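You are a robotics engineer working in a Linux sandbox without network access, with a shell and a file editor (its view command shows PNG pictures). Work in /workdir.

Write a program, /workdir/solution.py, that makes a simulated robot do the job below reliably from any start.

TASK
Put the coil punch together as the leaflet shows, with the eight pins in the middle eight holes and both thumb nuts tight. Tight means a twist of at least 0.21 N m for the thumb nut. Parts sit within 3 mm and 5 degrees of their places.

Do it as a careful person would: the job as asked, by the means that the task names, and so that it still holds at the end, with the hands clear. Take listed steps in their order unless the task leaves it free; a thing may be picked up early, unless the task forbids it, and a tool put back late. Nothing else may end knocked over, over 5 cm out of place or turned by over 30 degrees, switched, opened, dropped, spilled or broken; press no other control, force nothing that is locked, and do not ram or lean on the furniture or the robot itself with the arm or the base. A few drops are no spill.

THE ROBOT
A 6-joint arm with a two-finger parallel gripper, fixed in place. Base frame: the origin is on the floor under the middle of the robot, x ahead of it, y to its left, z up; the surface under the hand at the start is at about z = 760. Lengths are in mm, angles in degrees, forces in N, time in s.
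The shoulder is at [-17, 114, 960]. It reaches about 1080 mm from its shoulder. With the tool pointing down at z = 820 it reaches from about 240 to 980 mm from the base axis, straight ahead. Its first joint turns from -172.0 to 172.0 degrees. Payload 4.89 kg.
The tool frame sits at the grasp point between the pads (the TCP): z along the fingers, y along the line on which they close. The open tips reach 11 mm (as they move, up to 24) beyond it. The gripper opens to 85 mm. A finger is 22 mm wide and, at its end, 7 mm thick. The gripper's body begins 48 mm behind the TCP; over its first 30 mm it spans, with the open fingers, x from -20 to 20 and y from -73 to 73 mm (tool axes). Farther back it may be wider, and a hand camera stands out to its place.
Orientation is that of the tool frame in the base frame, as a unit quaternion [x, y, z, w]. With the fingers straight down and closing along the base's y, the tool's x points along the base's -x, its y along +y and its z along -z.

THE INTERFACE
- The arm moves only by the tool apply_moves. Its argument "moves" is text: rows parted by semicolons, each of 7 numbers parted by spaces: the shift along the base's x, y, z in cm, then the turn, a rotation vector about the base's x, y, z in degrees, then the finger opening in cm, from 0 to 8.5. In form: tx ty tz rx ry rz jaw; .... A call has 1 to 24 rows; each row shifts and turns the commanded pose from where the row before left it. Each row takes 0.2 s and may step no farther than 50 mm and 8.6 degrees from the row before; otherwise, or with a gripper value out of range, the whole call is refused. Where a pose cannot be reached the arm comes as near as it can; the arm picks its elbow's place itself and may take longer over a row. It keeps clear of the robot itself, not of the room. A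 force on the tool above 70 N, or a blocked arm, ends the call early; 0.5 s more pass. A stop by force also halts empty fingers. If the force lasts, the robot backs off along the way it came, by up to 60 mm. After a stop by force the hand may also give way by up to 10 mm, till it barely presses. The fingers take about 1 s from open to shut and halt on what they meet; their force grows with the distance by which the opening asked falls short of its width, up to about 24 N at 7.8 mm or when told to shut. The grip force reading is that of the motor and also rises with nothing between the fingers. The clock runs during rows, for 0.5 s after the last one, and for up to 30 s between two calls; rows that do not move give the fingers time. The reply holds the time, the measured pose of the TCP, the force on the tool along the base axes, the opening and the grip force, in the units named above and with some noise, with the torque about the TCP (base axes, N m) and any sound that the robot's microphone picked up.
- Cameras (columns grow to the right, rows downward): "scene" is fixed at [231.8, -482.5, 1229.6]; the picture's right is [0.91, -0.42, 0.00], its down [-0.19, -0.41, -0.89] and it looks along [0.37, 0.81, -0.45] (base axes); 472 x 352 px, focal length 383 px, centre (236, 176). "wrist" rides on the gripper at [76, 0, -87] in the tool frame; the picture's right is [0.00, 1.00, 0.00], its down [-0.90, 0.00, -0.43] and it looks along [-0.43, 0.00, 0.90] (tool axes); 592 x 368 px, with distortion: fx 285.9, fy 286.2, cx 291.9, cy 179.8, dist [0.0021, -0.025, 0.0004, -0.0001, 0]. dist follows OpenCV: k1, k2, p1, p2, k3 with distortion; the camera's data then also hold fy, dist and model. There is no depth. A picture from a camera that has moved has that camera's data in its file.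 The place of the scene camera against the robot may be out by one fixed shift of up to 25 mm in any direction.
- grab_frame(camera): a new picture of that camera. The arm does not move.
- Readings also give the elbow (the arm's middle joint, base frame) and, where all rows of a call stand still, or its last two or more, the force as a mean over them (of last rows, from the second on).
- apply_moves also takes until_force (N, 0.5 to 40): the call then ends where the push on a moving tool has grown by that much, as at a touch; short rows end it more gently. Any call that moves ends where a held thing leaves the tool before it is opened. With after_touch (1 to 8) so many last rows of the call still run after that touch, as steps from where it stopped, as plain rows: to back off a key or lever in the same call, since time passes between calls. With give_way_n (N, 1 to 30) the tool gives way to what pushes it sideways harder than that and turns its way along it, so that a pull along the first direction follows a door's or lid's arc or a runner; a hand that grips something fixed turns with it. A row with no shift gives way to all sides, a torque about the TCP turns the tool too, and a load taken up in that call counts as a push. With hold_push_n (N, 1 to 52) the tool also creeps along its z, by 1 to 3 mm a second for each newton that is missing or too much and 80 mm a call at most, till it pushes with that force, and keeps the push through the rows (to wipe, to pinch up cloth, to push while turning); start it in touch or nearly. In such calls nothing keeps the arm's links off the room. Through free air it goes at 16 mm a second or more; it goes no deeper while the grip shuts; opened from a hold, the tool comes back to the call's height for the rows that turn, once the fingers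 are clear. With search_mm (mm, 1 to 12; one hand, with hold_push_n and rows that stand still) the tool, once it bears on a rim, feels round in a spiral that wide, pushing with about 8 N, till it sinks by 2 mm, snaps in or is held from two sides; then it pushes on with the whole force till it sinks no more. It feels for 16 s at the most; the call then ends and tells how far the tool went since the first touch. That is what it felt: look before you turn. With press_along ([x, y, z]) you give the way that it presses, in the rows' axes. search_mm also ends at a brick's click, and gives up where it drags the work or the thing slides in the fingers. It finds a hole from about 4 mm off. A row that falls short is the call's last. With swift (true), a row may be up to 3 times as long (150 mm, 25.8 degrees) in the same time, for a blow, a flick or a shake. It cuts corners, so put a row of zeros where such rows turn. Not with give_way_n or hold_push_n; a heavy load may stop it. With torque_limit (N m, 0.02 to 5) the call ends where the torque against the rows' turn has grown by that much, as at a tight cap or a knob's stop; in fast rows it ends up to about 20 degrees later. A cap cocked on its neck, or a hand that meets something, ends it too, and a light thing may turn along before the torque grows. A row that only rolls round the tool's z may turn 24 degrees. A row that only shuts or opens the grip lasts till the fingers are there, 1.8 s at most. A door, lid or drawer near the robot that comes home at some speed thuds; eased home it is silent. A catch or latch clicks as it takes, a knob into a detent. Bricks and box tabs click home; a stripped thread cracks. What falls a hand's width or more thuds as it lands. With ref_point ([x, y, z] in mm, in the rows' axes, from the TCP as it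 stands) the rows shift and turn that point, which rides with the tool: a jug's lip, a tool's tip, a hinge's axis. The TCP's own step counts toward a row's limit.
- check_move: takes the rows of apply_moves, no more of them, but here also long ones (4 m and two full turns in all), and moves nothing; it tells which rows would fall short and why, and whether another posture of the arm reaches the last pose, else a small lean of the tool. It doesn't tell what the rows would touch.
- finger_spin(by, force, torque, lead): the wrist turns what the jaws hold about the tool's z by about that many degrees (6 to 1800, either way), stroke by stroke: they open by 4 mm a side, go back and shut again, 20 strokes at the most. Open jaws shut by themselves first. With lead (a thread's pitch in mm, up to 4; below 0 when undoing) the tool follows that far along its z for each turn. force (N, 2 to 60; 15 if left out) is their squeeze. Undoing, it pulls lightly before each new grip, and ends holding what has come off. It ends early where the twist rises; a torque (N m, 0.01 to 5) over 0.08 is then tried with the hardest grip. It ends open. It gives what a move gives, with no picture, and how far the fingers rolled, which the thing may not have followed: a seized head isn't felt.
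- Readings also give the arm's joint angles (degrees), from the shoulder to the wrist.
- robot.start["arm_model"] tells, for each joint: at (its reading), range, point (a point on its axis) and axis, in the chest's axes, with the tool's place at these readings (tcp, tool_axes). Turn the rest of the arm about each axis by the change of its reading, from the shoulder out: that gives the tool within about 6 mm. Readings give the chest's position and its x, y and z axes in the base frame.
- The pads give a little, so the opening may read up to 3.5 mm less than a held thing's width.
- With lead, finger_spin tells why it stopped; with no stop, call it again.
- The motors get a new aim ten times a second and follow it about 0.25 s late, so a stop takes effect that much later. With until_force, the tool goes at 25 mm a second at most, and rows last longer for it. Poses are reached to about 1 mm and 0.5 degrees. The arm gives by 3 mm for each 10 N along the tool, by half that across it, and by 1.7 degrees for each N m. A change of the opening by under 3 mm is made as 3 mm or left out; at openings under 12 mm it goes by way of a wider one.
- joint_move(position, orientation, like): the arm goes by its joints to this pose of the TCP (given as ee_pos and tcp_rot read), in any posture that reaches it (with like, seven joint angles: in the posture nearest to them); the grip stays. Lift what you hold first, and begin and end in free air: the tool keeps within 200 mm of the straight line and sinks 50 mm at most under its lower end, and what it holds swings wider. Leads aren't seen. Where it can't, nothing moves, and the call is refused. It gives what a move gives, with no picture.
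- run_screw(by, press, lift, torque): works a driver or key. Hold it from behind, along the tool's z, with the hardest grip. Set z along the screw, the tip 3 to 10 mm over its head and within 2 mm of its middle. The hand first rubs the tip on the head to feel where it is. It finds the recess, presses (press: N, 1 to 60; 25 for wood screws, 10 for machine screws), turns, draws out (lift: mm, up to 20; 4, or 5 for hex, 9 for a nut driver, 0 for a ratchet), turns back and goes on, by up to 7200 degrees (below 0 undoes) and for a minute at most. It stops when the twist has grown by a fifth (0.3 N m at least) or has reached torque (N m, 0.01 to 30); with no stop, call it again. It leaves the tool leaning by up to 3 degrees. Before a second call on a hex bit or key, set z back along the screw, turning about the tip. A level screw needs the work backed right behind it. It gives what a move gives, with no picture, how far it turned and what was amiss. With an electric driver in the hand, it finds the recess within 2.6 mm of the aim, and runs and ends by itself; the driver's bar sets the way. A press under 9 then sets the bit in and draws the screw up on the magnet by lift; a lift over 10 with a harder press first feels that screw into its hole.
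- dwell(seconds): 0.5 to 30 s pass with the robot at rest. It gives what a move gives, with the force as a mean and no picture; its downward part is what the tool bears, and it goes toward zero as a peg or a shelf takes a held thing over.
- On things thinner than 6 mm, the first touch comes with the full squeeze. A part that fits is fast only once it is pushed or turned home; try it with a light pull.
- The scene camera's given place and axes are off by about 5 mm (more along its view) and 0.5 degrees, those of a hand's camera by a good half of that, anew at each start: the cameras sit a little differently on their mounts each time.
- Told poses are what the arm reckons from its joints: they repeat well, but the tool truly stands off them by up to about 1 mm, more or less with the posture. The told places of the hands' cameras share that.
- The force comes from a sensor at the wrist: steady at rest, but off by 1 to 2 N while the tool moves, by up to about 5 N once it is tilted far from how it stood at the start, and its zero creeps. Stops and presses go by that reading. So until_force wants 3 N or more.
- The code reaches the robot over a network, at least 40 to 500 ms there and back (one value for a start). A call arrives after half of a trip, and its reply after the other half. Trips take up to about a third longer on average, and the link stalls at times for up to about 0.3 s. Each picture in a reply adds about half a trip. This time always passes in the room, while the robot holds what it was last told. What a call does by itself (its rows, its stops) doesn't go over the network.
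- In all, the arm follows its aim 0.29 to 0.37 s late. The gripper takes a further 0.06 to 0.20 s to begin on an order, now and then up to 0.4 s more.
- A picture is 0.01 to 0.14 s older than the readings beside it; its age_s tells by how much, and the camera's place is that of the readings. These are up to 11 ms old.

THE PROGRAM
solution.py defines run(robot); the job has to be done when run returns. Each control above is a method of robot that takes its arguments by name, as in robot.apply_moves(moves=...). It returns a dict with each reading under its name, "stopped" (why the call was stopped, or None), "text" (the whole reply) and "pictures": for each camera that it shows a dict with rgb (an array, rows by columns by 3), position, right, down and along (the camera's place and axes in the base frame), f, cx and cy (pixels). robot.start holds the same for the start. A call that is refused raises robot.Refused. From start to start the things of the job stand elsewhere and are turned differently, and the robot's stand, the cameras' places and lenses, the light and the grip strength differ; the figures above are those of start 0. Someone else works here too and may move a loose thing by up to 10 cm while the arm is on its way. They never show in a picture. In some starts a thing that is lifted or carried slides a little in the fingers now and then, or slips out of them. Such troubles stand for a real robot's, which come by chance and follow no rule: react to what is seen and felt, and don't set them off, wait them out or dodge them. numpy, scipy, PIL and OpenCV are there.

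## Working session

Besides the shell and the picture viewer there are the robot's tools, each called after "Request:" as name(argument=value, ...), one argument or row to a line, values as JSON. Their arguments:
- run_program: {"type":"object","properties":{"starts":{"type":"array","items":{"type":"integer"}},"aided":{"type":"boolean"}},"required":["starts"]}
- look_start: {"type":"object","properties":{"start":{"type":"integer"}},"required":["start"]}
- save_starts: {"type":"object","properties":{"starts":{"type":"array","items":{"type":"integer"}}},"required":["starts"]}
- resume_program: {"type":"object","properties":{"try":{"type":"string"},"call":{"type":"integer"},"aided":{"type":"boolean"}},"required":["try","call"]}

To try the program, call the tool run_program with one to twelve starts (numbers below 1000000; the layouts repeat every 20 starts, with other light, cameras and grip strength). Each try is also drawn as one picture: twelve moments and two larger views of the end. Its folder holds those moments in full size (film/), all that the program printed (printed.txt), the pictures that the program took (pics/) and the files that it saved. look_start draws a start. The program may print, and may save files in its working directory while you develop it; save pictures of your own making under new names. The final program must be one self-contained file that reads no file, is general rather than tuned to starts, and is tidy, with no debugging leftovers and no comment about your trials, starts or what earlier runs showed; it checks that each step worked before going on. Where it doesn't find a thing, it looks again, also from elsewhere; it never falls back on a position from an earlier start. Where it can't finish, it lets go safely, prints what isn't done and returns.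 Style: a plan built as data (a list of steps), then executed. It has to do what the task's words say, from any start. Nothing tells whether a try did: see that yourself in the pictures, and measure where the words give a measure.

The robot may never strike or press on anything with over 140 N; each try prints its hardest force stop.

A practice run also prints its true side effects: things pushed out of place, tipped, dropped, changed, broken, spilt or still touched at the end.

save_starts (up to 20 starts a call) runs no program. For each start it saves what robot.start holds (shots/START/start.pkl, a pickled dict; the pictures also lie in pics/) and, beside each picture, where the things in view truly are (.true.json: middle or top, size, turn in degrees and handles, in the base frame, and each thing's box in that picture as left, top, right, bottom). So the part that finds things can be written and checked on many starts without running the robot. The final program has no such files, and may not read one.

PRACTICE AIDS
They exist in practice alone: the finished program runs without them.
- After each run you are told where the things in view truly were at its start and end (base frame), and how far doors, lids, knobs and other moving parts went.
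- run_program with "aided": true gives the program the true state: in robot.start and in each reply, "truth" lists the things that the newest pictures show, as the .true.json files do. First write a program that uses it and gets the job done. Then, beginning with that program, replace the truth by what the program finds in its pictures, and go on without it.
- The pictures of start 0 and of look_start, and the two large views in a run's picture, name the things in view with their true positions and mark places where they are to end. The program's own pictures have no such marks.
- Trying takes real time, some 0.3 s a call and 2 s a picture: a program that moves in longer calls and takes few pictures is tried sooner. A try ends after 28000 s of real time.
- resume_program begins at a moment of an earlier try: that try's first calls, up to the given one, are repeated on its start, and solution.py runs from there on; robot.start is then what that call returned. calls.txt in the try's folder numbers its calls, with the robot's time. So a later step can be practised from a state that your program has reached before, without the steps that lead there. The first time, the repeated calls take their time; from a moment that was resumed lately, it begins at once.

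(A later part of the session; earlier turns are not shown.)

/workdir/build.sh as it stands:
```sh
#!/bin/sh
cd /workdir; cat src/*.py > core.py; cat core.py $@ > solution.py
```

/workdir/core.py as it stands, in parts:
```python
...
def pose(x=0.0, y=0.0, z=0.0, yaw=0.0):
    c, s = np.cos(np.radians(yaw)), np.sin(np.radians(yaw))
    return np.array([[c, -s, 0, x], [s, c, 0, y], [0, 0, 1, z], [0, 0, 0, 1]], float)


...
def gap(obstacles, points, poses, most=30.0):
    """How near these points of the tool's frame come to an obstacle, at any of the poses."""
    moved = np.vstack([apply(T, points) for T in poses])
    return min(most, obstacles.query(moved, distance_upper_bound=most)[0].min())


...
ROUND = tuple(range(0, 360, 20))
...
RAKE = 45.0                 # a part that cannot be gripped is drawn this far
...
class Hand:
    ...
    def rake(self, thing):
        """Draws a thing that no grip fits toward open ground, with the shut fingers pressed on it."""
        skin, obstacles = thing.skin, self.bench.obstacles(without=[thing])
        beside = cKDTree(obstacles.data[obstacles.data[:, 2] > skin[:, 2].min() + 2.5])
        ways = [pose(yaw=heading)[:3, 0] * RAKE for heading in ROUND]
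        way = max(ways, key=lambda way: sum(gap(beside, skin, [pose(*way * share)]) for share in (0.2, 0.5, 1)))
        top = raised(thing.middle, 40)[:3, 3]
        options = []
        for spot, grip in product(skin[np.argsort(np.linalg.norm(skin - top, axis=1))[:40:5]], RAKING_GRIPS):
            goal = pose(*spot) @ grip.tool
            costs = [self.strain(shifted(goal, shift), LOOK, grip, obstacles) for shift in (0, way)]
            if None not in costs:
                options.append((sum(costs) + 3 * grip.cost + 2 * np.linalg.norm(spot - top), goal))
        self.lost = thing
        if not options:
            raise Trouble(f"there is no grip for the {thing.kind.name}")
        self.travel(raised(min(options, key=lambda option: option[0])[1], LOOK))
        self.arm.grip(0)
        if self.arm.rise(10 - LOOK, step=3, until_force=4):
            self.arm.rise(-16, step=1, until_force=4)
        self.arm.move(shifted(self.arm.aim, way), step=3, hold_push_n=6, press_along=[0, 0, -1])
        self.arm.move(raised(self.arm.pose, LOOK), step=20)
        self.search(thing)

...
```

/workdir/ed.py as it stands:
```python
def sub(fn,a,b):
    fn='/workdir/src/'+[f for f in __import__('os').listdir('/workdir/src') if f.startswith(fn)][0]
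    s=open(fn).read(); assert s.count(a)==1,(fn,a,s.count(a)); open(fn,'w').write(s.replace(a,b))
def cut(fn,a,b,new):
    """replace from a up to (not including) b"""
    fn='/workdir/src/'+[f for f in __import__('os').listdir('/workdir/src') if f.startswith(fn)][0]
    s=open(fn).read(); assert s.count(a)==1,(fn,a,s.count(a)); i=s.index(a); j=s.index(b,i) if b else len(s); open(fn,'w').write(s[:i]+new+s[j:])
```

Request:
resume_program(
  try="043_start54",
  call=559,
  aided=true,
)

```text
start 54: the program ran to its end; ended at 2838 s after 385 calls; force stops 0; side effects: none; picture: runs/044_start54/film.png
truly, at the start (base frame, mm): punch base middle [833.0, 137.0, 823.0], turned -78.0 degrees; chip tray middle [917.0, -126.0, 775.0], turned -100.0 degrees; paper stop middle [672.0, 57.0, 770.0], turned -113.0 degrees; stripper plate middle [716.0, 445.0, 777.0], turned -92.0 degrees; pin carrier middle [781.0, 443.0, 780.0], turned -92.0 degrees; pressure bar middle [846.0, 440.0, 784.0], turned -92.0 degrees; punch pin middle [757.0, -78.0, 790.0], turned -91.0 degrees; punch pin middle [756.0, -108.0, 790.0], turned -91.0 degrees; punch pin middle [756.0, -138.0, 790.0], turned -91.0 degrees; punch pin middle [755.0, -168.0, 790.0], turned -91.0 degrees; punch pin middle [793.0, -78.0, 790.0], turned -91.0 degrees; punch pin middle [792.0, -108.0, 790.0], turned -91.0 degrees; punch pin middle [792.0, -138.0, 790.0], turned -91.0 degrees; punch pin middle [791.0, -168.0, 790.0], turned -91.0 degrees; die spring middle [669.0, 194.0, 772.0], turned -58.0 degrees; die spring middle [1055.0, -63.0, 772.0], turned 11.0 degrees
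truly, at the end (base frame, mm): punch base middle [833.0, 137.0, 823.0], turned -78.0 degrees; chip tray middle [808.0, 132.0, 783.0], turned -78.0 degrees; paper stop middle [789.0, 192.0, 810.0], turned -78.0 degrees; stripper plate middle [858.0, 142.0, 806.0], turned -78.0 degrees; pin carrier middle [857.0, 142.0, 840.0], turned -78.0 degrees; pressure bar middle [943.0, 487.0, 770.0], turned -127.0 degrees; punch pin middle [851.0, 174.0, 831.0], turned 102.0 degrees; punch pin middle [856.0, 149.0, 831.0], turned 102.0 degrees; punch pin middle [861.0, 124.0, 831.0], turned 102.0 degrees; punch pin middle [866.0, 99.0, 831.0], turned 42.0 degrees; punch pin middle [848.0, 186.0, 831.0], turned 142.0 degrees; punch pin middle [853.0, 161.0, 831.0], turned 142.0 degrees; punch pin middle [858.0, 136.0, 831.0], turned 142.0 degrees; punch pin middle [864.0, 112.0, 831.0], turned 22.0 degrees; die spring middle [837.0, 238.0, 821.0], turned -66.0 degrees; die spring middle [879.0, 47.0, 821.0], turned 68.0 degrees
pressure bar on the posts: the pressure bar has slipped out of the fingers
pressure bar on the posts: there is no grip for the pressure bar
pressure bar on the posts: there is no grip for the pressure bar
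pressure bar on the posts: there is no grip for the pressure bar
pressure bar on the posts: there is no grip for the pressure bar
pressure bar on the posts: there is no grip for the pressure bar
pressure bar on the posts: there is no grip for the pressure bar
pressure bar on the posts: there is no grip for the pressure bar
pressure bar on the posts: there is no grip for the pressure bar
Not done: pressure bar on the posts; thumb nut 1 tight; thumb nut 2 tight
```

```bash
cd /workdir; ./lg 044_start54 | grep -v settle | cut -c1-170 | head -40
```

```text
[559] == 15 pressure bar on the posts t=1141 cpu=1
[563] fit measure pressure bar [0] d [-0.01 0.54 -0.06 -0. 0. -0.17] at [831.4 370.1 759.9] 67.0 sup 0.73/174
[563] take pressure bar w 28 tilt 0 tool tilt 0
[566] move 11 {6} OK z 36.2 F [0.7 -0.9 1.7] M [0.13 0.15 0.] w 40.3
[567] move 4 {4} STOP row 4: F z 36.2 F [1. -0.5 1.3] M [0.11 0.18 0.] w 40.3
[569] move 6 {25} OK z 65.7 F [0.2 -0.3 -1.8] M [-0.01 0.07 -0.01] w 27.9
[572] SOUND thud
[573] DROP pressure bar 4 23 [816.7 306.6 947.8]
[573] TROUBLE the pressure bar has slipped out of the fingers
[584] HUNT pressure bar [1, 2, 3] [819. 352. 785.] t172 y-126 0.90/422
[594] HUNT pressure bar [4, 5, 6] [819. 352. 784.] t172 y-126 0.82/356
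[594] == 15 pressure bar on the posts t=1236 cpu=71
[598] move 20 {4} OK z 57.7 F [0.8 -0.3 1.1] M [0.04 0.15 0.] w 0.0
[599] move 16 {4} STOP row 14: F z 47.5 F [0.9 -1.2 1.5] M [0.21 0.1 -0.01] w 0.0
[600] move 15 {'hold_push_n': 6, 'press_along': [0, 0, -1]} OK z 43.7 F [-0.7 -2.5 4.] M [0.15 0.13 0.] w 0.0
[611] HUNT pressure bar [7, 8, 9] [840. 391. 782.] t170 y54 0.87/366
[621] HUNT pressure bar [10, 11, 12] [840. 391. 780.] t173 y54 0.84/353
[626] move 20 {4} OK z 50.1 F [0.1 -1. 2.9] M [0.18 0.26 0.03] w 0.0
[627] move 16 {4} STOP row 8: F z 46.7 F [0.6 -0.8 3.2] M [0.15 0.24 0.03] w 0.0
[628] move 15 {'hold_push_n': 6, 'press_along': [0, 0, -1]} OK z 44.9 F [-2. -2.1 6.2] M [0.1 0.16 0.02] w 0.0
[639] HUNT pressure bar [13, 14, 15] [873. 418. 778.] t171 y54 0.77/367
[649] HUNT pressure bar [16, 17, 18] [874. 418. 778.] t175 y54 0.87/353|[854. 391. 780.] t175 y53 0.65/347|[912. 471. 773.] t169 y-125 0.39/361
[653] move 20 {4} OK z 51.2 F [0. -0.9 1.7] M [-0.01 0.04 0.03] w 0.0
[654] move 16 {4} STOP row 11: F z 45.3 F [0.8 -0.4 2.9] M [-0.03 0.04 0.03] w 0.0
[655] move 15 {'hold_push_n': 6, 'press_along': [0, 0, -1]} OK z 38.3 F [-0.1 -1.4 1.2] M [0.08 0. 0.] w 0.0
[667] HUNT pressure bar [19, 20, 21] [878. 449. 770.] t168 y53 0.90/366|[855. 419. 770.] t170 y-127 0.75/425
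[677] HUNT pressure bar [22, 23, 24] [879. 449. 771.] t179 y53 0.86/353|[918. 501. 771.] t178 y-127 0.59/360
[681] move 20 {4} OK z 40.2 F [0.3 -0.6 1.8] M [-0.06 0.08 0.] w 0.0
[682] move 16 {4} STOP row 9: F z 36.1 F [0.3 -0.6 2.9] M [0.02 0.03 -0.01] w 0.0
[683] move 15 {'hold_push_n': 6, 'press_along': [0, 0, -1]} OK z 35.9 F [-0.7 -3.7 5.9] M [0.01 0.05 0.03] w 0.0
[695] HUNT pressure bar [25, 26, 27] [900. 487. 772.] t168 y-127 0.86/429|[864. 440. 773.] t166 y-127 0.67/366
[705] HUNT pressure bar [28, 29, 30] [890. 472. 771.] t180 y53 0.75/356
[709] move 20 {4} OK z 44.0 F [0.5 -0.6 1.4] M [-0.05 0.12 0.02] w 0.0
[710] move 16 {4} STOP row 13: F z 35.8 F [0.6 -0.6 2.1] M [0.02 0.07 0.04] w 0.0
[711] move 16 {'hold_push_n': 6, 'press_along': [0, 0, -1]} OK z 36.0 F [-2.2 0.5 6.7] M [0.07 0.15 0.01] w 0.0
[723] HUNT pressure bar [31, 32, 33] [939. 470. 772.] t173 y-128 0.85/373
[733] HUNT pressure bar [34, 35, 36] [941. 470. 770.] t175 y-127 0.80/358
[733] TROUBLE there is no grip for the pressure bar
[745] HUNT pressure bar [37, 38, 39] [940. 470. 771.] t171 y52 0.80/373|[920. 444. 770.] t166 y52 0.68/430
[755] HUNT pressure bar [40, 41, 42] [941. 470. 770.] t177 y52 0.83/358|[908. 426. 769.] t177 y52 0.63/352
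```

```bash
cd /workdir && python - <<'EOF'
from ed import *
sub('g','''        ways = [pose(yaw=heading)[:3, 0] * RAKE for heading in ROUND]
        way = max(ways, key=lambda way: sum(gap(beside, skin, [pose(*way * share)]) for share in (0.2, 0.5, 1)))
''','''
        def merit(way):
            room = sum(gap(beside, skin, [pose(*way * share)]) for share in (0.2, 0.5, 1))
            return room - 0.3 * abs(np.hypot(*(thing.pose[:3, 3] + way)[:2]) - 680)

        way = max((pose(yaw=heading)[:3, 0] * RAKE for heading in ROUND), key=merit)
''')
EOF
./build.sh dev_log.py && python -c "import solution" && rm -f log.txt
```

```text
(no output)
```

Request:
run_program(
  starts=[63,67,70,71,79,55,72,64],
)

```text
start 63: the program ran to its end; ended at 1519 s after 720 calls; force stops 0; side effects: none; picture: runs/045_start63/film.png
truly, at the start (base frame, mm): punch base middle [583.0, 167.0, 823.0], turned 166.0 degrees; chip tray middle [868.0, -67.0, 775.0], turned -102.0 degrees; paper stop middle [372.0, 74.0, 770.0], turned 176.0 degrees; stripper plate middle [537.0, 463.0, 777.0], turned -124.0 degrees; pin carrier middle [591.0, 426.0, 780.0], turned -124.0 degrees; pressure bar middle [775.0, 328.0, 770.0], turned -91.0 degrees; punch pin middle [632.0, -44.0, 790.0], turned -95.0 degrees; punch pin middle [630.0, -74.0, 790.0], turned -95.0 degrees; punch pin middle [627.0, -104.0, 790.0], turned -95.0 degrees; punch pin middle [625.0, -134.0, 790.0], turned -95.0 degrees; punch pin middle [668.0, -47.0, 790.0], turned -95.0 degrees; punch pin middle [665.0, -77.0, 790.0], turned -95.0 degrees; punch pin middle [663.0, -107.0, 790.0], turned -95.0 degrees; punch pin middle [661.0, -137.0, 790.0], turned -95.0 degrees; die spring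 middle [670.0, 12.0, 772.0], turned -37.0 degrees; die spring middle [758.0, 164.0, 772.0], turned 26.0 degrees
truly, at the end (base frame, mm): punch base middle [505.0, 95.0, 823.0], turned -161.0 degrees; chip tray middle [496.0, 120.0, 783.0], turned -161.0 degrees; paper stop middle [553.0, 147.0, 810.0], turned 20.0 degrees; stripper plate middle [513.0, 72.0, 806.0], turned -160.0 degrees; pin carrier middle [514.0, 72.0, 840.0], turned -161.0 degrees; pressure bar middle [513.0, 72.0, 856.0], turned 19.0 degrees; die spring middle [422.0, 39.0, 821.0], turned 22.0 degrees; thumb nut middle [421.0, 40.0, 874.0], turned -38.0 degrees; thumb nut middle [606.0, 104.0, 874.0], turned 150.0 degrees; pin block middle [646.0, -91.0, 774.0], turned -95.0 degrees
paper stop on the dowels: the fingers did not get hold of the paper stop
stripper plate on the posts: the stripper plate has slipped out of the fingers
The coil punch is put together.

start 67: the program ran to its end; ended at 1531 s after 680 calls; force stops 0; side effects: none; picture: runs/045_start67/film.png
truly, at the start (base frame, mm): punch base middle [424.0, 305.0, 823.0], turned -66.0 degrees; chip tray middle [674.0, 231.0, 775.0], turned 168.0 degrees; paper stop middle [598.0, -258.0, 770.0], turned -61.0 degrees; stripper plate middle [593.0, 543.0, 777.0], turned -81.0 degrees; pin carrier middle [657.0, 553.0, 780.0], turned -81.0 degrees; pressure bar middle [721.0, 563.0, 784.0], turned -81.0 degrees; punch pin middle [626.0, 23.0, 790.0], turned -81.0 degrees; punch pin middle [631.0, -7.0, 790.0], turned -81.0 degrees; punch pin middle [636.0, -37.0, 790.0], turned -81.0 degrees; punch pin middle [640.0, -66.0, 790.0], turned -81.0 degrees; punch pin middle [661.0, 28.0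, 790.0], turned -81.0 degrees; punch pin middle [666.0, -1.0, 790.0], turned -81.0 degrees; punch pin middle [671.0, -31.0, 790.0], turned -81.0 degrees; punch pin middle [676.0, -60.0, 790.0], turned -81.0 degrees; die spring middle [733.0, 6.0, 772.0], turned -172.0 degrees; die spring middle [549.0, 63.0, 772.0], turned 125.0 degrees
truly, at the end (base frame, mm): punch base middle [519.0, 284.0, 823.0], turned -37.0 degrees; chip tray middle [503.0, 264.0, 783.0], turned -37.0 degrees; paper stop middle [450.0, 296.0, 810.0], turned -37.0 degrees; stripper plate middle [534.0, 304.0, 806.0], turned -37.0 degrees; pin carrier middle [534.0, 304.0, 840.0], turned -37.0 degrees; pressure bar middle [535.0, 304.0, 856.0], turned 143.0 degrees; punch pin middle [498.0, 331.0, 830.0], turned 103.0 degrees; punch pin middle [518.0, 315.0, 830.0], turned 103.0 degrees; punch pin middle [539.0, 301.0, 830.0], turned 102.0 degrees; punch pin middle [559.0, 286.0, 830.0], turned 83.0 degrees; punch pin middle [508.0, 324.0, 830.0], turned 142.0 degrees; punch pin middle [528.0, 308.0, 830.0], turned 144.0 degrees; punch pin middle [549.0, 293.0, 830.0], turned 142.0 degrees; punch pin middle [569.0, 278.0, 830.0], turned 82.0 degrees; die spring middle [613.0, 246.0, 821.0], turned -168.0 degrees; die spring middle [455.0, 363.0, 821.0], turned 167.0 degrees
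The coil punch is put together.

start 70: the program ran to its end; ended at 1420 s after 719 calls; force stops 0; side effects: none; picture: runs/045_start70/film.png
truly, at the start (base frame, mm): punch base middle [683.0, 216.0, 823.0], turned -177.0 degrees; chip tray middle [1049.0, -93.0, 775.0], turned -162.0 degrees; paper stop middle [871.0, 66.0, 770.0], turned -6.0 degrees; stripper plate middle [741.0, 424.0, 777.0], turned -63.0 degrees; pin carrier middle [798.0, 454.0, 780.0], turned -63.0 degrees; pressure bar middle [856.0, 483.0, 784.0], turned -63.0 degrees; punch pin middle [695.0, 72.0, 790.0], turned -62.0 degrees; punch pin middle [709.0, 46.0, 790.0], turned -62.0 degrees; punch pin middle [723.0, 19.0, 790.0], turned -62.0 degrees; punch pin middle [738.0, -7.0, 790.0], turned -62.0 degrees; punch pin middle [727.0, 89.0, 790.0], turned -62.0 degrees; punch pin middle [741.0, 63.0, 790.0], turned -62.0 degrees; punch pin middle [755.0, 36.0, 790.0], turned -62.0 degrees; punch pin middle [769.0, 10.0, 790.0], turned -62.0 degrees; die spring middle [592.0, 335.0, 772.0], turned 96.0 degrees; die spring middle [775.0, -85.0, 772.0], turned 172.0 degrees
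truly, at the end (base frame, mm): punch base middle [650.0, 218.0, 823.0], turned -167.0 degrees; chip tray middle [645.0, 244.0, 783.0], turned -167.0 degrees; paper stop middle [703.0, 264.0, 810.0], turned -167.0 degrees; stripper plate middle [656.0, 194.0, 806.0], turned -167.0 degrees; pin carrier middle [655.0, 194.0, 840.0], turned -167.0 degrees; pressure bar middle [656.0, 194.0, 856.0], turned 12.0 degrees; punch pin middle [686.0, 201.0, 830.0], turned 12.0 degrees; punch pin middle [661.0, 195.0, 830.0], turned 13.0 degrees; punch pin middle [648.0, 192.0, 830.0], turned -28.0 degrees; punch pin middle [624.0, 187.0, 830.0], turned -47.0 degrees; punch pin middle [698.0, 204.0, 830.0], turned 53.0 degrees; punch pin middle [674.0, 198.0, 830.0], turned 53.0 degrees; punch pin middle [636.0, 189.0, 830.0], turned 13.0 degrees; punch pin middle [612.0, 184.0, 830.0], turned -47.0 degrees; die spring middle [560.0, 172.0, 821.0], turned 14.0 degrees; die spring middle [750.0, 215.0, 821.0], turned -175.0 degrees
thumb nut 2 tight: the fingers did not get hold of the thumb nut
The coil punch is put together.

start 71: the program ran to its end; ended at 1376 s after 659 calls; force stops 0; side effects: none; picture: runs/045_start71/film.png
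truly, at the start (base frame, mm): punch base middle [652.0, -213.0, 823.0], turned 2.0 degrees; chip tray middle [815.0, -471.0, 775.0], turned 63.0 degrees; paper stop middle [441.0, -584.0, 770.0], turned 149.0 degrees; stripper plate middle [605.0, 71.0, 777.0], turned -88.0 degrees; pin carrier middle [670.0, 73.0, 780.0], turned -88.0 degrees; pressure bar middle [510.0, 11.0, 770.0], turned -106.0 degrees; punch pin middle [642.0, -386.0, 790.0], turned -104.0 degrees; punch pin middle [635.0, -415.0, 790.0], turned -104.0 degrees; punch pin middle [628.0, -444.0, 790.0], turned -104.0 degrees; punch pin middle [621.0, -473.0, 790.0], turned -104.0 degrees; punch pin middle [677.0, -394.0, 790.0], turned -104.0 degrees; punch pin middle [670.0, -424.0, 790.0], turned -104.0 degrees; punch pin middle [663.0, -453.0, 790.0], turned -104.0 degrees; punch pin middle [656.0, -482.0, 790.0], turned -104.0 degrees; die spring middle [502.0, -400.0, 772.0], turned -142.0 degrees; die spring middle [537.0, -538.0, 772.0], turned 13.0 degrees
truly, at the end (base frame, mm): punch base middle [551.0, -238.0, 823.0], turned -12.0 degrees; chip tray middle [546.0, -263.0, 783.0], turned -12.0 degrees; paper stop middle [483.0, -256.0, 810.0], turned 168.0 degrees; stripper plate middle [557.0, -213.0, 806.0], turned -12.0 degrees; pin carrier middle [557.0, -213.0, 840.0], turned -12.0 degrees; pressure bar middle [556.0, -213.0, 856.0], turned 168.0 degrees; punch pin middle [513.0, -204.0, 830.0], turned 127.0 degrees; punch pin middle [525.0, -206.0, 830.0], turned 127.0 degrees; punch pin middle [562.0, -214.0, 830.0], turned 127.0 degrees; punch pin middle [587.0, -219.0, 830.0], turned 108.0 degrees; punch pin middle [538.0, -209.0, 830.0], turned 168.0 degrees; punch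 pin middle [550.0, -212.0, 830.0], turned 168.0 degrees; punch pin middle [575.0, -217.0, 830.0], turned 168.0 degrees; punch pin middle [600.0, -222.0, 830.0], turned 108.0 degrees; die spring middle [461.0, -192.0, 821.0], turned -134.0 degrees; die spring middle [652.0, -234.0, 821.0], turned 15.0 degrees
The coil punch is put together.

start 79: the program ran to its end; ended at 1471 s after 713 calls; force stops 0; side effects: none; picture: runs/045_start79/film.png
truly, at the start (base frame, mm): punch base middle [580.0, 357.0, 823.0], turned 177.0 degrees; chip tray middle [865.0, 62.0, 775.0], turned -110.0 degrees; paper stop middle [480.0, 224.0, 770.0], turned -7.0 degrees; stripper plate middle [590.0, 595.0, 777.0], turned -96.0 degrees; pin carrier middle [654.0, 588.0, 780.0], turned -96.0 degrees; pressure bar middle [719.0, 582.0, 784.0], turned -96.0 degrees; punch pin middle [683.0, 192.0, 790.0], turned -90.0 degrees; punch pin middle [683.0, 162.0, 790.0], turned -90.0 degrees; punch pin middle [683.0, 132.0, 790.0], turned -90.0 degrees; punch pin middle [683.0, 102.0, 790.0], turned -90.0 degrees; punch pin middle [719.0, 192.0, 790.0], turned -90.0 degrees; punch pin middle [719.0, 162.0, 790.0], turned -90.0 degrees; punch pin middle [719.0, 132.0, 790.0], turned -90.0 degrees; punch pin middle [719.0, 102.0, 790.0], turned -90.0 degrees; die spring middle [772.0, 264.0, 772.0], turned 55.0 degrees; die spring middle [623.0, 222.0, 772.0], turned 39.0 degrees
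truly, at the end (base frame, mm): punch base middle [491.0, 271.0, 823.0], turned -156.0 degrees; chip tray middle [479.0, 295.0, 783.0], turned -156.0 degrees; paper stop middle [534.0, 326.0, 810.0], turned -156.0 degrees; stripper plate middle [501.0, 249.0, 806.0], turned -156.0 degrees; pin carrier middle [501.0, 249.0, 840.0], turned -156.0 degrees; pressure bar middle [500.0, 248.0, 856.0], turned -156.0 degrees; die spring middle [412.0, 209.0, 821.0], turned 39.0 degrees; die spring middle [590.0, 289.0, 821.0], turned 81.0 degrees; thumb nut middle [590.0, 288.0, 874.0], turned -64.0 degrees; thumb nut middle [411.0, 209.0, 874.0], turned -118.0 degrees; pin block middle [701.0, 147.0, 774.0], turned -90.0 degrees
chip tray into the slot: the fingers did not get hold of the chip tray
The coil punch is put together.

start 55: the program ran to its end; ended at 1657 s after 717 calls; force stops 0; side effects: none; picture: runs/045_start55/film.png
truly, at the start (base frame, mm): punch base middle [738.0, 215.0, 823.0], turned -91.0 degrees; chip tray middle [905.0, 34.0, 775.0], turned -177.0 degrees; paper stop middle [612.0, -22.0, 770.0], turned -5.0 degrees; stripper plate middle [663.0, 511.0, 777.0], turned -90.0 degrees; pin carrier middle [728.0, 511.0, 780.0], turned -90.0 degrees; pressure bar middle [510.0, 529.0, 770.0], turned 108.0 degrees; punch pin middle [687.0, 10.0, 790.0], turned -78.0 degrees; punch pin middle [693.0, -19.0, 790.0], turned -78.0 degrees; punch pin middle [699.0, -49.0, 790.0], turned -78.0 degrees; punch pin middle [705.0, -78.0, 790.0], turned -78.0 degrees; punch pin middle [722.0, 17.0, 790.0], turned -78.0 degrees; punch pin middle [728.0, -12.0, 790.0], turned -78.0 degrees; punch pin middle [734.0, -41.0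, 790.0], turned -78.0 degrees; punch pin middle [741.0, -71.0, 790.0], turned -78.0 degrees; die spring middle [467.0, -25.0, 772.0], turned -23.0 degrees; die spring middle [613.0, 333.0, 772.0], turned 9.0 degrees
truly, at the end (base frame, mm): punch base middle [738.0, 215.0, 823.0], turned -91.0 degrees; chip tray middle [712.0, 216.0, 783.0], turned -91.0 degrees; paper stop middle [708.0, 278.0, 810.0], turned 89.0 degrees; stripper plate middle [763.0, 214.0, 806.0], turned -91.0 degrees; pin carrier middle [763.0, 214.0, 840.0], turned -91.0 degrees; pressure bar middle [763.0, 214.0, 856.0], turned 89.0 degrees; die spring middle [763.0, 117.0, 821.0], turned -14.0 degrees; die spring middle [764.0, 312.0, 821.0], turned 18.0 degrees; thumb nut middle [765.0, 312.0, 874.0], turned -74.0 degrees; thumb nut middle [762.0, 116.0, 874.0], turned 135.0 degrees; pin block middle [714.0, -30.0, 774.0], turned -78.0 degrees; leaflet middle [980.0, 355.0, 893.0], turned -96.0 degrees; purple notebook middle [781.0, -214.0, 771.0], turned -100.0 degrees; purple notebook middle [779.0, -226.0, 778.0], turned 80.0 degrees; purple notebook middle [779.0, -226.0, 764.0], turned 80.0 degrees; bar rest middle [728.0, 511.0, 767.0], turned -90.0 degrees
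stripper plate on the posts: the stripper plate has slipped out of the fingers
stripper plate on the posts: the stripper plate has slipped out of the fingers
thumb nut 1 tight: the thumb nut has slipped out of the fingers
The coil punch is put together.

start 72: the program ran to its end; ended at 1411 s after 611 calls; force stops 0; side effects: none; picture: runs/045_start72/film.png
truly, at the start (base frame, mm): punch base middle [761.0, 114.0, 823.0], turned -95.0 degrees; chip tray middle [860.0, -147.0, 775.0], turned -6.0 degrees; paper stop middle [623.0, 78.0, 770.0], turned 27.0 degrees; stripper plate middle [648.0, 440.0, 777.0], turned -87.0 degrees; pin carrier middle [713.0, 443.0, 780.0], turned -87.0 degrees; pressure bar middle [498.0, 402.0, 770.0], turned 63.0 degrees; punch pin middle [668.0, -58.0, 790.0], turned -91.0 degrees; punch pin middle [667.0, -88.0, 790.0], turned -91.0 degrees; punch pin middle [666.0, -118.0, 790.0], turned -91.0 degrees; punch pin middle [666.0, -148.0, 790.0], turned -91.0 degrees; punch pin middle [704.0, -59.0, 790.0], turned -91.0 degrees; punch pin middle [703.0, -89.0, 790.0], turned -91.0 degrees; punch pin middle [702.0, -119.0, 790.0], turned -91.0 degrees; punch pin middle [702.0, -149.0, 790.0], turned -91.0 degrees; die spring middle [622.0, -216.0, 772.0], turned -14.0 degrees; die spring middle [583.0, 195.0, 772.0], turned 76.0 degrees
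truly, at the end (base frame, mm): punch base middle [761.0, 114.0, 823.0], turned -95.0 degrees; chip tray middle [735.0, 116.0, 783.0], turned -95.0 degrees; paper stop middle [735.0, 179.0, 810.0], turned 85.0 degrees; stripper plate middle [786.0, 112.0, 806.0], turned -95.0 degrees; pin carrier middle [787.0, 112.0, 840.0], turned -95.0 degrees; pressure bar middle [786.0, 112.0, 856.0], turned 85.0 degrees; die spring middle [778.0, 14.0, 821.0], turned 52.0 degrees; thumb nut middle [795.0, 209.0, 874.0], turned -61.0 degrees; thumb nut middle [778.0, 14.0, 874.0], turned -79.0 degrees; pin block middle [685.0, -103.0, 774.0], turned -91.0 degrees; leaflet middle [989.0, 214.0, 893.0], turned -86.0 degrees; purple notebook middle [781.0, -314.0, 771.0], turned -100.0 degrees; purple notebook middle [779.0, -326.0, 778.0], turned 80.0 degrees; purple notebook middle [779.0, -326.0, 764.0], turned 80.0 degrees
chip tray into the slot: the fingers did not get hold of the die spring
The coil punch is put together.

start 64: the program ran to its end; ended at 1541 s after 622 calls; force stops 0; side effects: none; picture: runs/045_start64/film.png
truly, at the start (base frame, mm): punch base middle [750.0, 301.0, 823.0], turned -94.0 degrees; chip tray middle [990.0, 11.0, 775.0], turned 83.0 degrees; paper stop middle [634.0, 178.0, 770.0], turned 16.0 degrees; stripper plate middle [625.0, 607.0, 777.0], turned -85.0 degrees; pin carrier middle [690.0, 612.0, 780.0], turned -85.0 degrees; pressure bar middle [755.0, 617.0, 784.0], turned -85.0 degrees; punch pin middle [741.0, 119.0, 790.0], turned -112.0 degrees; punch pin middle [730.0, 91.0, 790.0], turned -112.0 degrees; punch pin middle [719.0, 63.0, 790.0], turned -112.0 degrees; punch pin middle [708.0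, 35.0, 790.0], turned -112.0 degrees; punch pin middle [775.0, 106.0, 790.0], turned -112.0 degrees; punch pin middle [764.0, 78.0, 790.0], turned -112.0 degrees; punch pin middle [753.0, 50.0, 790.0], turned -112.0 degrees; punch pin middle [741.0, 22.0, 790.0], turned -112.0 degrees; die spring middle [494.0, 102.0, 772.0], turned 171.0 degrees; die spring middle [561.0, 145.0, 772.0], turned 132.0 degrees
truly, at the end (base frame, mm): punch base middle [750.0, 301.0, 823.0], turned -94.0 degrees; chip tray middle [724.0, 303.0, 783.0], turned -94.0 degrees; paper stop middle [723.0, 366.0, 810.0], turned 86.0 degrees; stripper plate middle [775.0, 298.0, 806.0], turned -95.0 degrees; pin carrier middle [776.0, 299.0, 840.0], turned -94.0 degrees; pressure bar middle [775.0, 299.0, 856.0], turned -94.0 degrees; die spring middle [767.0, 201.0, 821.0], turned -165.0 degrees; die spring middle [783.0, 397.0, 821.0], turned 158.0 degrees; thumb nut middle [783.0, 397.0, 874.0], turned -71.0 degrees; thumb nut middle [768.0, 201.0, 874.0], turned -174.0 degrees; pin block middle [741.0, 70.0, 774.0], turned -112.0 degrees; leaflet middle [1015.0, 417.0, 893.0], turned -97.0 degrees; purple notebook middle [831.0, -164.0, 771.0], turned -100.0 degrees; purple notebook middle [829.0, -176.0, 778.0], turned 80.0 degrees; purple notebook middle [829.0, -176.0, 764.0], turned 80.0 degrees
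The coil punch is put together.
```

```bash
cd /workdir; ./ev 045 170 12; for s in 63 70 79 72; do echo "#### $s"; ./lg 045_start$s | grep -B6 -A6 'did not get hold' | grep -v settle | cut -c1-150; done
```

```text
## 045_start55
s3 [127] TROUBLE the stripper plate has slipped out of the fingers
s3 [168] move 9 {5} STOP row 6: F z 147.1 F [0.5 -2.3 -3.2] M [-0.01 -0.01 0.06] w 34.1
s3 [169] TROUBLE the stripper plate has slipped out of the fingers
s3 [207] move 0 {SEARCH} STOP row 3: it sank and bears again, or is held from two sides z 64.4 F [-0.2 -0.7 -0.5] M [0.05 0. 0.04] w 34.1
s6 [304] move 9 {5} STOP row 6: F z 152.7 F [0.1 -0.4 -2.] M [0.03 0. 0.01] w 34.1
s6 [326] move 0 {SEARCH} STOP row 3: it sank and bears again, or is held from two sides z 99.9 F [0.3 -0.2 -1.3] M [0.03 0.03 0.02] w 34.1
s11 [484] move 0 {SEARCH} STOP row 3: it sank and bears again, or is held from two sides z 111.5 F [2.2 -0.2 0.9] M [0.15 0.2 0.01] w 10.8
s16 [631] TROUBLE the thumb nut has slipped out of the fingers
## 045_start63
s1 [179] move 9 {4} STOP row 8: F z 44.0 F [0. 0.8 -0.5] M [-0.03 0.06 -0.05] w 14.0
s2 [195] TROUBLE the fingers did not get hold of the paper stop
s3 [273] move 0 {SEARCH} STOP row 3: the held thing left the tool z 123.0 F [0.2 0.1 0.2] M [0. 0. 0.] w 0.0
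s3 [273] TROUBLE the stripper plate has slipped out of the fingers
s6 [411] move 0 {SEARCH} STOP row 3: it sank and bears again, or is held from two sides z 98.2 F [-0.3 0.3 -1.5] M [-0.03 -0.11 0.02] w 33.8
s15 [658] move 0 {SEARCH} STOP row 3: it sank and bears again, or is held from two sides z 118.3 F [0.9 0.4 -1.6] M [0. 0.06 0.04] w 28.1
## 045_start64
s3 [137] move 0 {SEARCH} STOP row 3: it sank and bears again, or is held from two sides z 114.7 F [0.2 0.1 -1.1] M [0.05 -0.12 -0.01] w 34.1
s3 [139] move 0 {SEARCH} STOP row 3: it sank and bears again, or is held from two sides z 95.7 F [-0.5 0.1 -1.5] M [0.05 -0.1 0.04] w 34.1
s3 [141] move 0 {SEARCH} STOP row 3: it sank and bears again, or is held from two sides z 64.1 F [-0.8 1.8 1.] M [0.03 -0.06 0.03] w 34.1
s4 [170] move 0 {SEARCH} STOP row 3: it sank and bears again, or is held from two sides z 86.8 F [-0.2 0.2 0.4] M [0. -0.06 0.02] w 18.0
s15 [540] move 0 {SEARCH} STOP None z 116.8 F [-7.1 1.3 7.8] M [-0.06 -0.03 -0.92] w 28.1
## 045_start67
s10 [449] move 0 {SEARCH} STOP row 3: it sank and bears again, or is held from two sides z 112.2 F [1.4 -0.6 0.5] M [0.05 0.01 -0.01] w 10.7
## 045_start70
s1 [161] move 9 {4} STOP row 7: F z 43.5 F [-0.3 0.7 -0.6] M [0.01 0.03 0.04] w 14.0
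s6 [321] move 0 {SEARCH} STOP row 3: it sank and bears again, or is held from two sides z 98.7 F [1.1 0.3 -2.7] M [0.06 -0.13 -0.04] w 34.0
s17 [665] TROUBLE the fingers did not get hold of the thumb nut
## 045_start71
s5 [294] move 0 {SEARCH} STOP row 3: it sank and bears again, or is held from two sides z 86.9 F [0.2 -0.6 -0.5] M [0.06 -0.08 0.01] w 16.6
s15 [583] move 0 {SEARCH} STOP row 3: it sank and bears again, or is held from two sides z 117.1 F [-0.6 -0.9 0.7] M [0.2 0.16 -0.01] w 28.1
## 045_start72
s1 [66] TROUBLE the fingers did not get hold of the die spring
s15 [536] move 0 {SEARCH} STOP row 3: it sank and bears again, or is held from two sides z 133.8 F [0.1 -1.5 1.3] M [0.13 -0.02 -0.05] w 28.0
s15 [538] move 0 {SEARCH} OK z 133.8 F [-1.9 -0.7 8.4] M [0.16 -0.03 -0.45] w 28.0
s15 [540] move 0 {SEARCH} STOP row 3: it sank and bears again, or is held from two sides z 117.0 F [0.5 -1. 1.4] M [0.21 -0.04 -0.09] w 28.0
## 045_start79
s1 [139] TROUBLE the fingers did not get hold of the chip tray
s15 [643] move 0 {SEARCH} STOP row 3: it sank and bears again, or is held from two sides z 130.2 F [1.6 -0.3 -2.6] M [0.1 -0.12 -0.02] w 28.1
s15 [645] move 0 {SEARCH} STOP row 3: it sank and bears again, or is held from two sides z 116.1 F [1.5 1. 0.8] M [-0.23 0.22 0.01] w 28.1
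#### 63
[183] == 2 paper stop on the dowels t=322 cpu=46
[188] fit measure paper stop [36] d [-0.3 -0.04 -0.26 0. 0. -0.04] at [438.3 -162.6 759.7] 140.93 sup 0.88/109
[188] take paper stop w 20 tilt 0 tool tilt 0
[191] move 11 {6} OK z 33.5 F [0.5 0.3 0.8] M [-0.04 0.06 0.03] w 32.0
[192] move 4 {4} OK z 29.3 F [0.5 0.5 0.2] M [-0.08 0.08 0.03] w 32.0
[195] TROUBLE the fingers did not get hold of the paper stop
[196] move 10 {30} OK z 173.4 F [0.3 0.3 -0.1] M [-0.03 0.05 0.02] w 32.0
[208] HUNT paper stop [37, 38, 39] [487. -107. 771.] t1 y-39 0.91/323
[218] HUNT paper stop [40, 41, 42] [487. -107. 770.] t1 y-39 0.93/321
[218] == 2 paper stop on the dowels t=388 cpu=57
[223] fit measure paper stop [43] d [0.18 0.62 -0.29 -0. -0. -0.19] at [487.4 -107.3 759.7] -39.58 sup 0.92/109
[223] take paper stop w 20 tilt 0 tool tilt 0
#### 70
[653] == 17 thumb nut 2 tight t=1154 cpu=62
[657] fit measure thumb nut [83] d [-0.36 0.3 0.14 -0. -0. -0.] at [764.7 -224.4 760.1] 180.0 sup 0.95/62
[657] take thumb nut w 30 tilt 0 tool tilt 0
[661] move 11 {6} OK z 31.1 F [-0.9 1.2 0.7] M [-0.18 -0.12 0.02] w 42.3
[662] move 4 {4} OK z 27.4 F [-0.3 1. 0.8] M [-0.14 -0.03 0.02] w 42.3
[665] TROUBLE the fingers did not get hold of the thumb nut
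[666] move 10 {30} OK z 173.1 F [-0.7 0.7 0.] M [-0.11 -0.09 -0.03] w 42.3
[677] HUNT thumb nut [84, 85, 86] [768. -171. 766.] t4 y90 1.00/191
[687] HUNT thumb nut [87, 88, 89] [768. -171. 767.] t1 y90 0.96/189
[687] == 17 thumb nut 2 tight t=1212 cpu=74
[691] fit measure thumb nut [90] d [-0.19 0.22 0.13 -0. -0. -0.] at [768.3 -171.1 760.1] 176.9 sup 0.95/62
[691] take thumb nut w 30 tilt 0 tool tilt 0
#### 79
[128] fit measure punch base [28] d [-0.35 -0.05 0.09 -0. 0. 0.01] at [490.9 271.4 760.1] -155.65 sup 0.96/352
[132] fit measure chip tray [29] d [-0.43 0.07 0.03 -0. -0. 0.1] at [433.9 394. 759.9] -155.17 sup 0.75/140
[132] take chip tray w 13 tilt 0 tool tilt 0
[135] move 11 {6} OK z 37.7 F [-0.2 0.3 0.4] M [-0.05 -0.02 -0.01] w 28.9
[136] move 4 {4} OK z 33.5 F [0.6 0.4 0.3] M [-0.04 0.12 -0.01] w 28.9
[139] TROUBLE the fingers did not get hold of the chip tray
[140] move 9 {30} OK z 172.7 F [-0.2 0.2 -0.6] M [-0.02 -0.01 -0.03] w 28.9
[151] HUNT chip tray [30, 31, 32] 
[191] HUNT chip tray [33, 34, 35, 36, 37, 38, 39, 40, 41, 42, 43, 44, 45, 46, 47, 48, 49, 50, 51, 52] [439. 460. 773.] t1 y-156 0.81/658
[200] HUNT chip tray [53, 54, 55] [440. 460. 774.] t1 y-156 0.86/706
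[200] == 1 chip tray into the slot t=364 cpu=93
[205] fit measure chip tray [56] d [-0.56 0.64 -0.1 0. -0. 0.02] at [440.6 460.8 759.9] -155.7 sup 0.77/144
#### 72
[55] fit measure paper stop [17] d [-0.06 -0.24 -0.7 0. 0. -0.11] at [479.9 -0.2 759.3] 18.32 sup 0.97/99
[59] fit measure die spring [18] d [-0.54 -0.39 0.48 -0. 0. -0.] at [582.9 195.2 760.5] -0.0 sup 0.96/72
[59] take die spring w 18 tilt 0 tool tilt 0
[62] move 11 {6} OK z 35.6 F [-0.3 -0.6 0.4] M [0.09 -0.04 0.02] w 32.1
[63] move 4 {4} OK z 31.7 F [-0.6 -0.3 0.4] M [0.08 -0.08 0.01] w 32.1
[66] TROUBLE the fingers did not get hold of the die spring
[67] move 9 {30} OK z 174.3 F [-0.5 -0.5 -0.1] M [0.08 -0.08 0.] w 30.0
[78] HUNT die spring [19, 20, 21] [492. 229. 774.] t5 y100 0.79/217
[88] HUNT die spring [22, 23, 24] [493. 229. 772.] t0 y140 0.90/219
[88] == 1 chip tray into the slot t=164 cpu=38
[92] fit measure chip tray [25] d [-0.31 0.3 -0.4 0. 0. -0.02] at [861.2 -133.5 759.6] -6.22 sup 0.63/136
[92] take chip tray w 13 tilt 0 tool tilt 0
```

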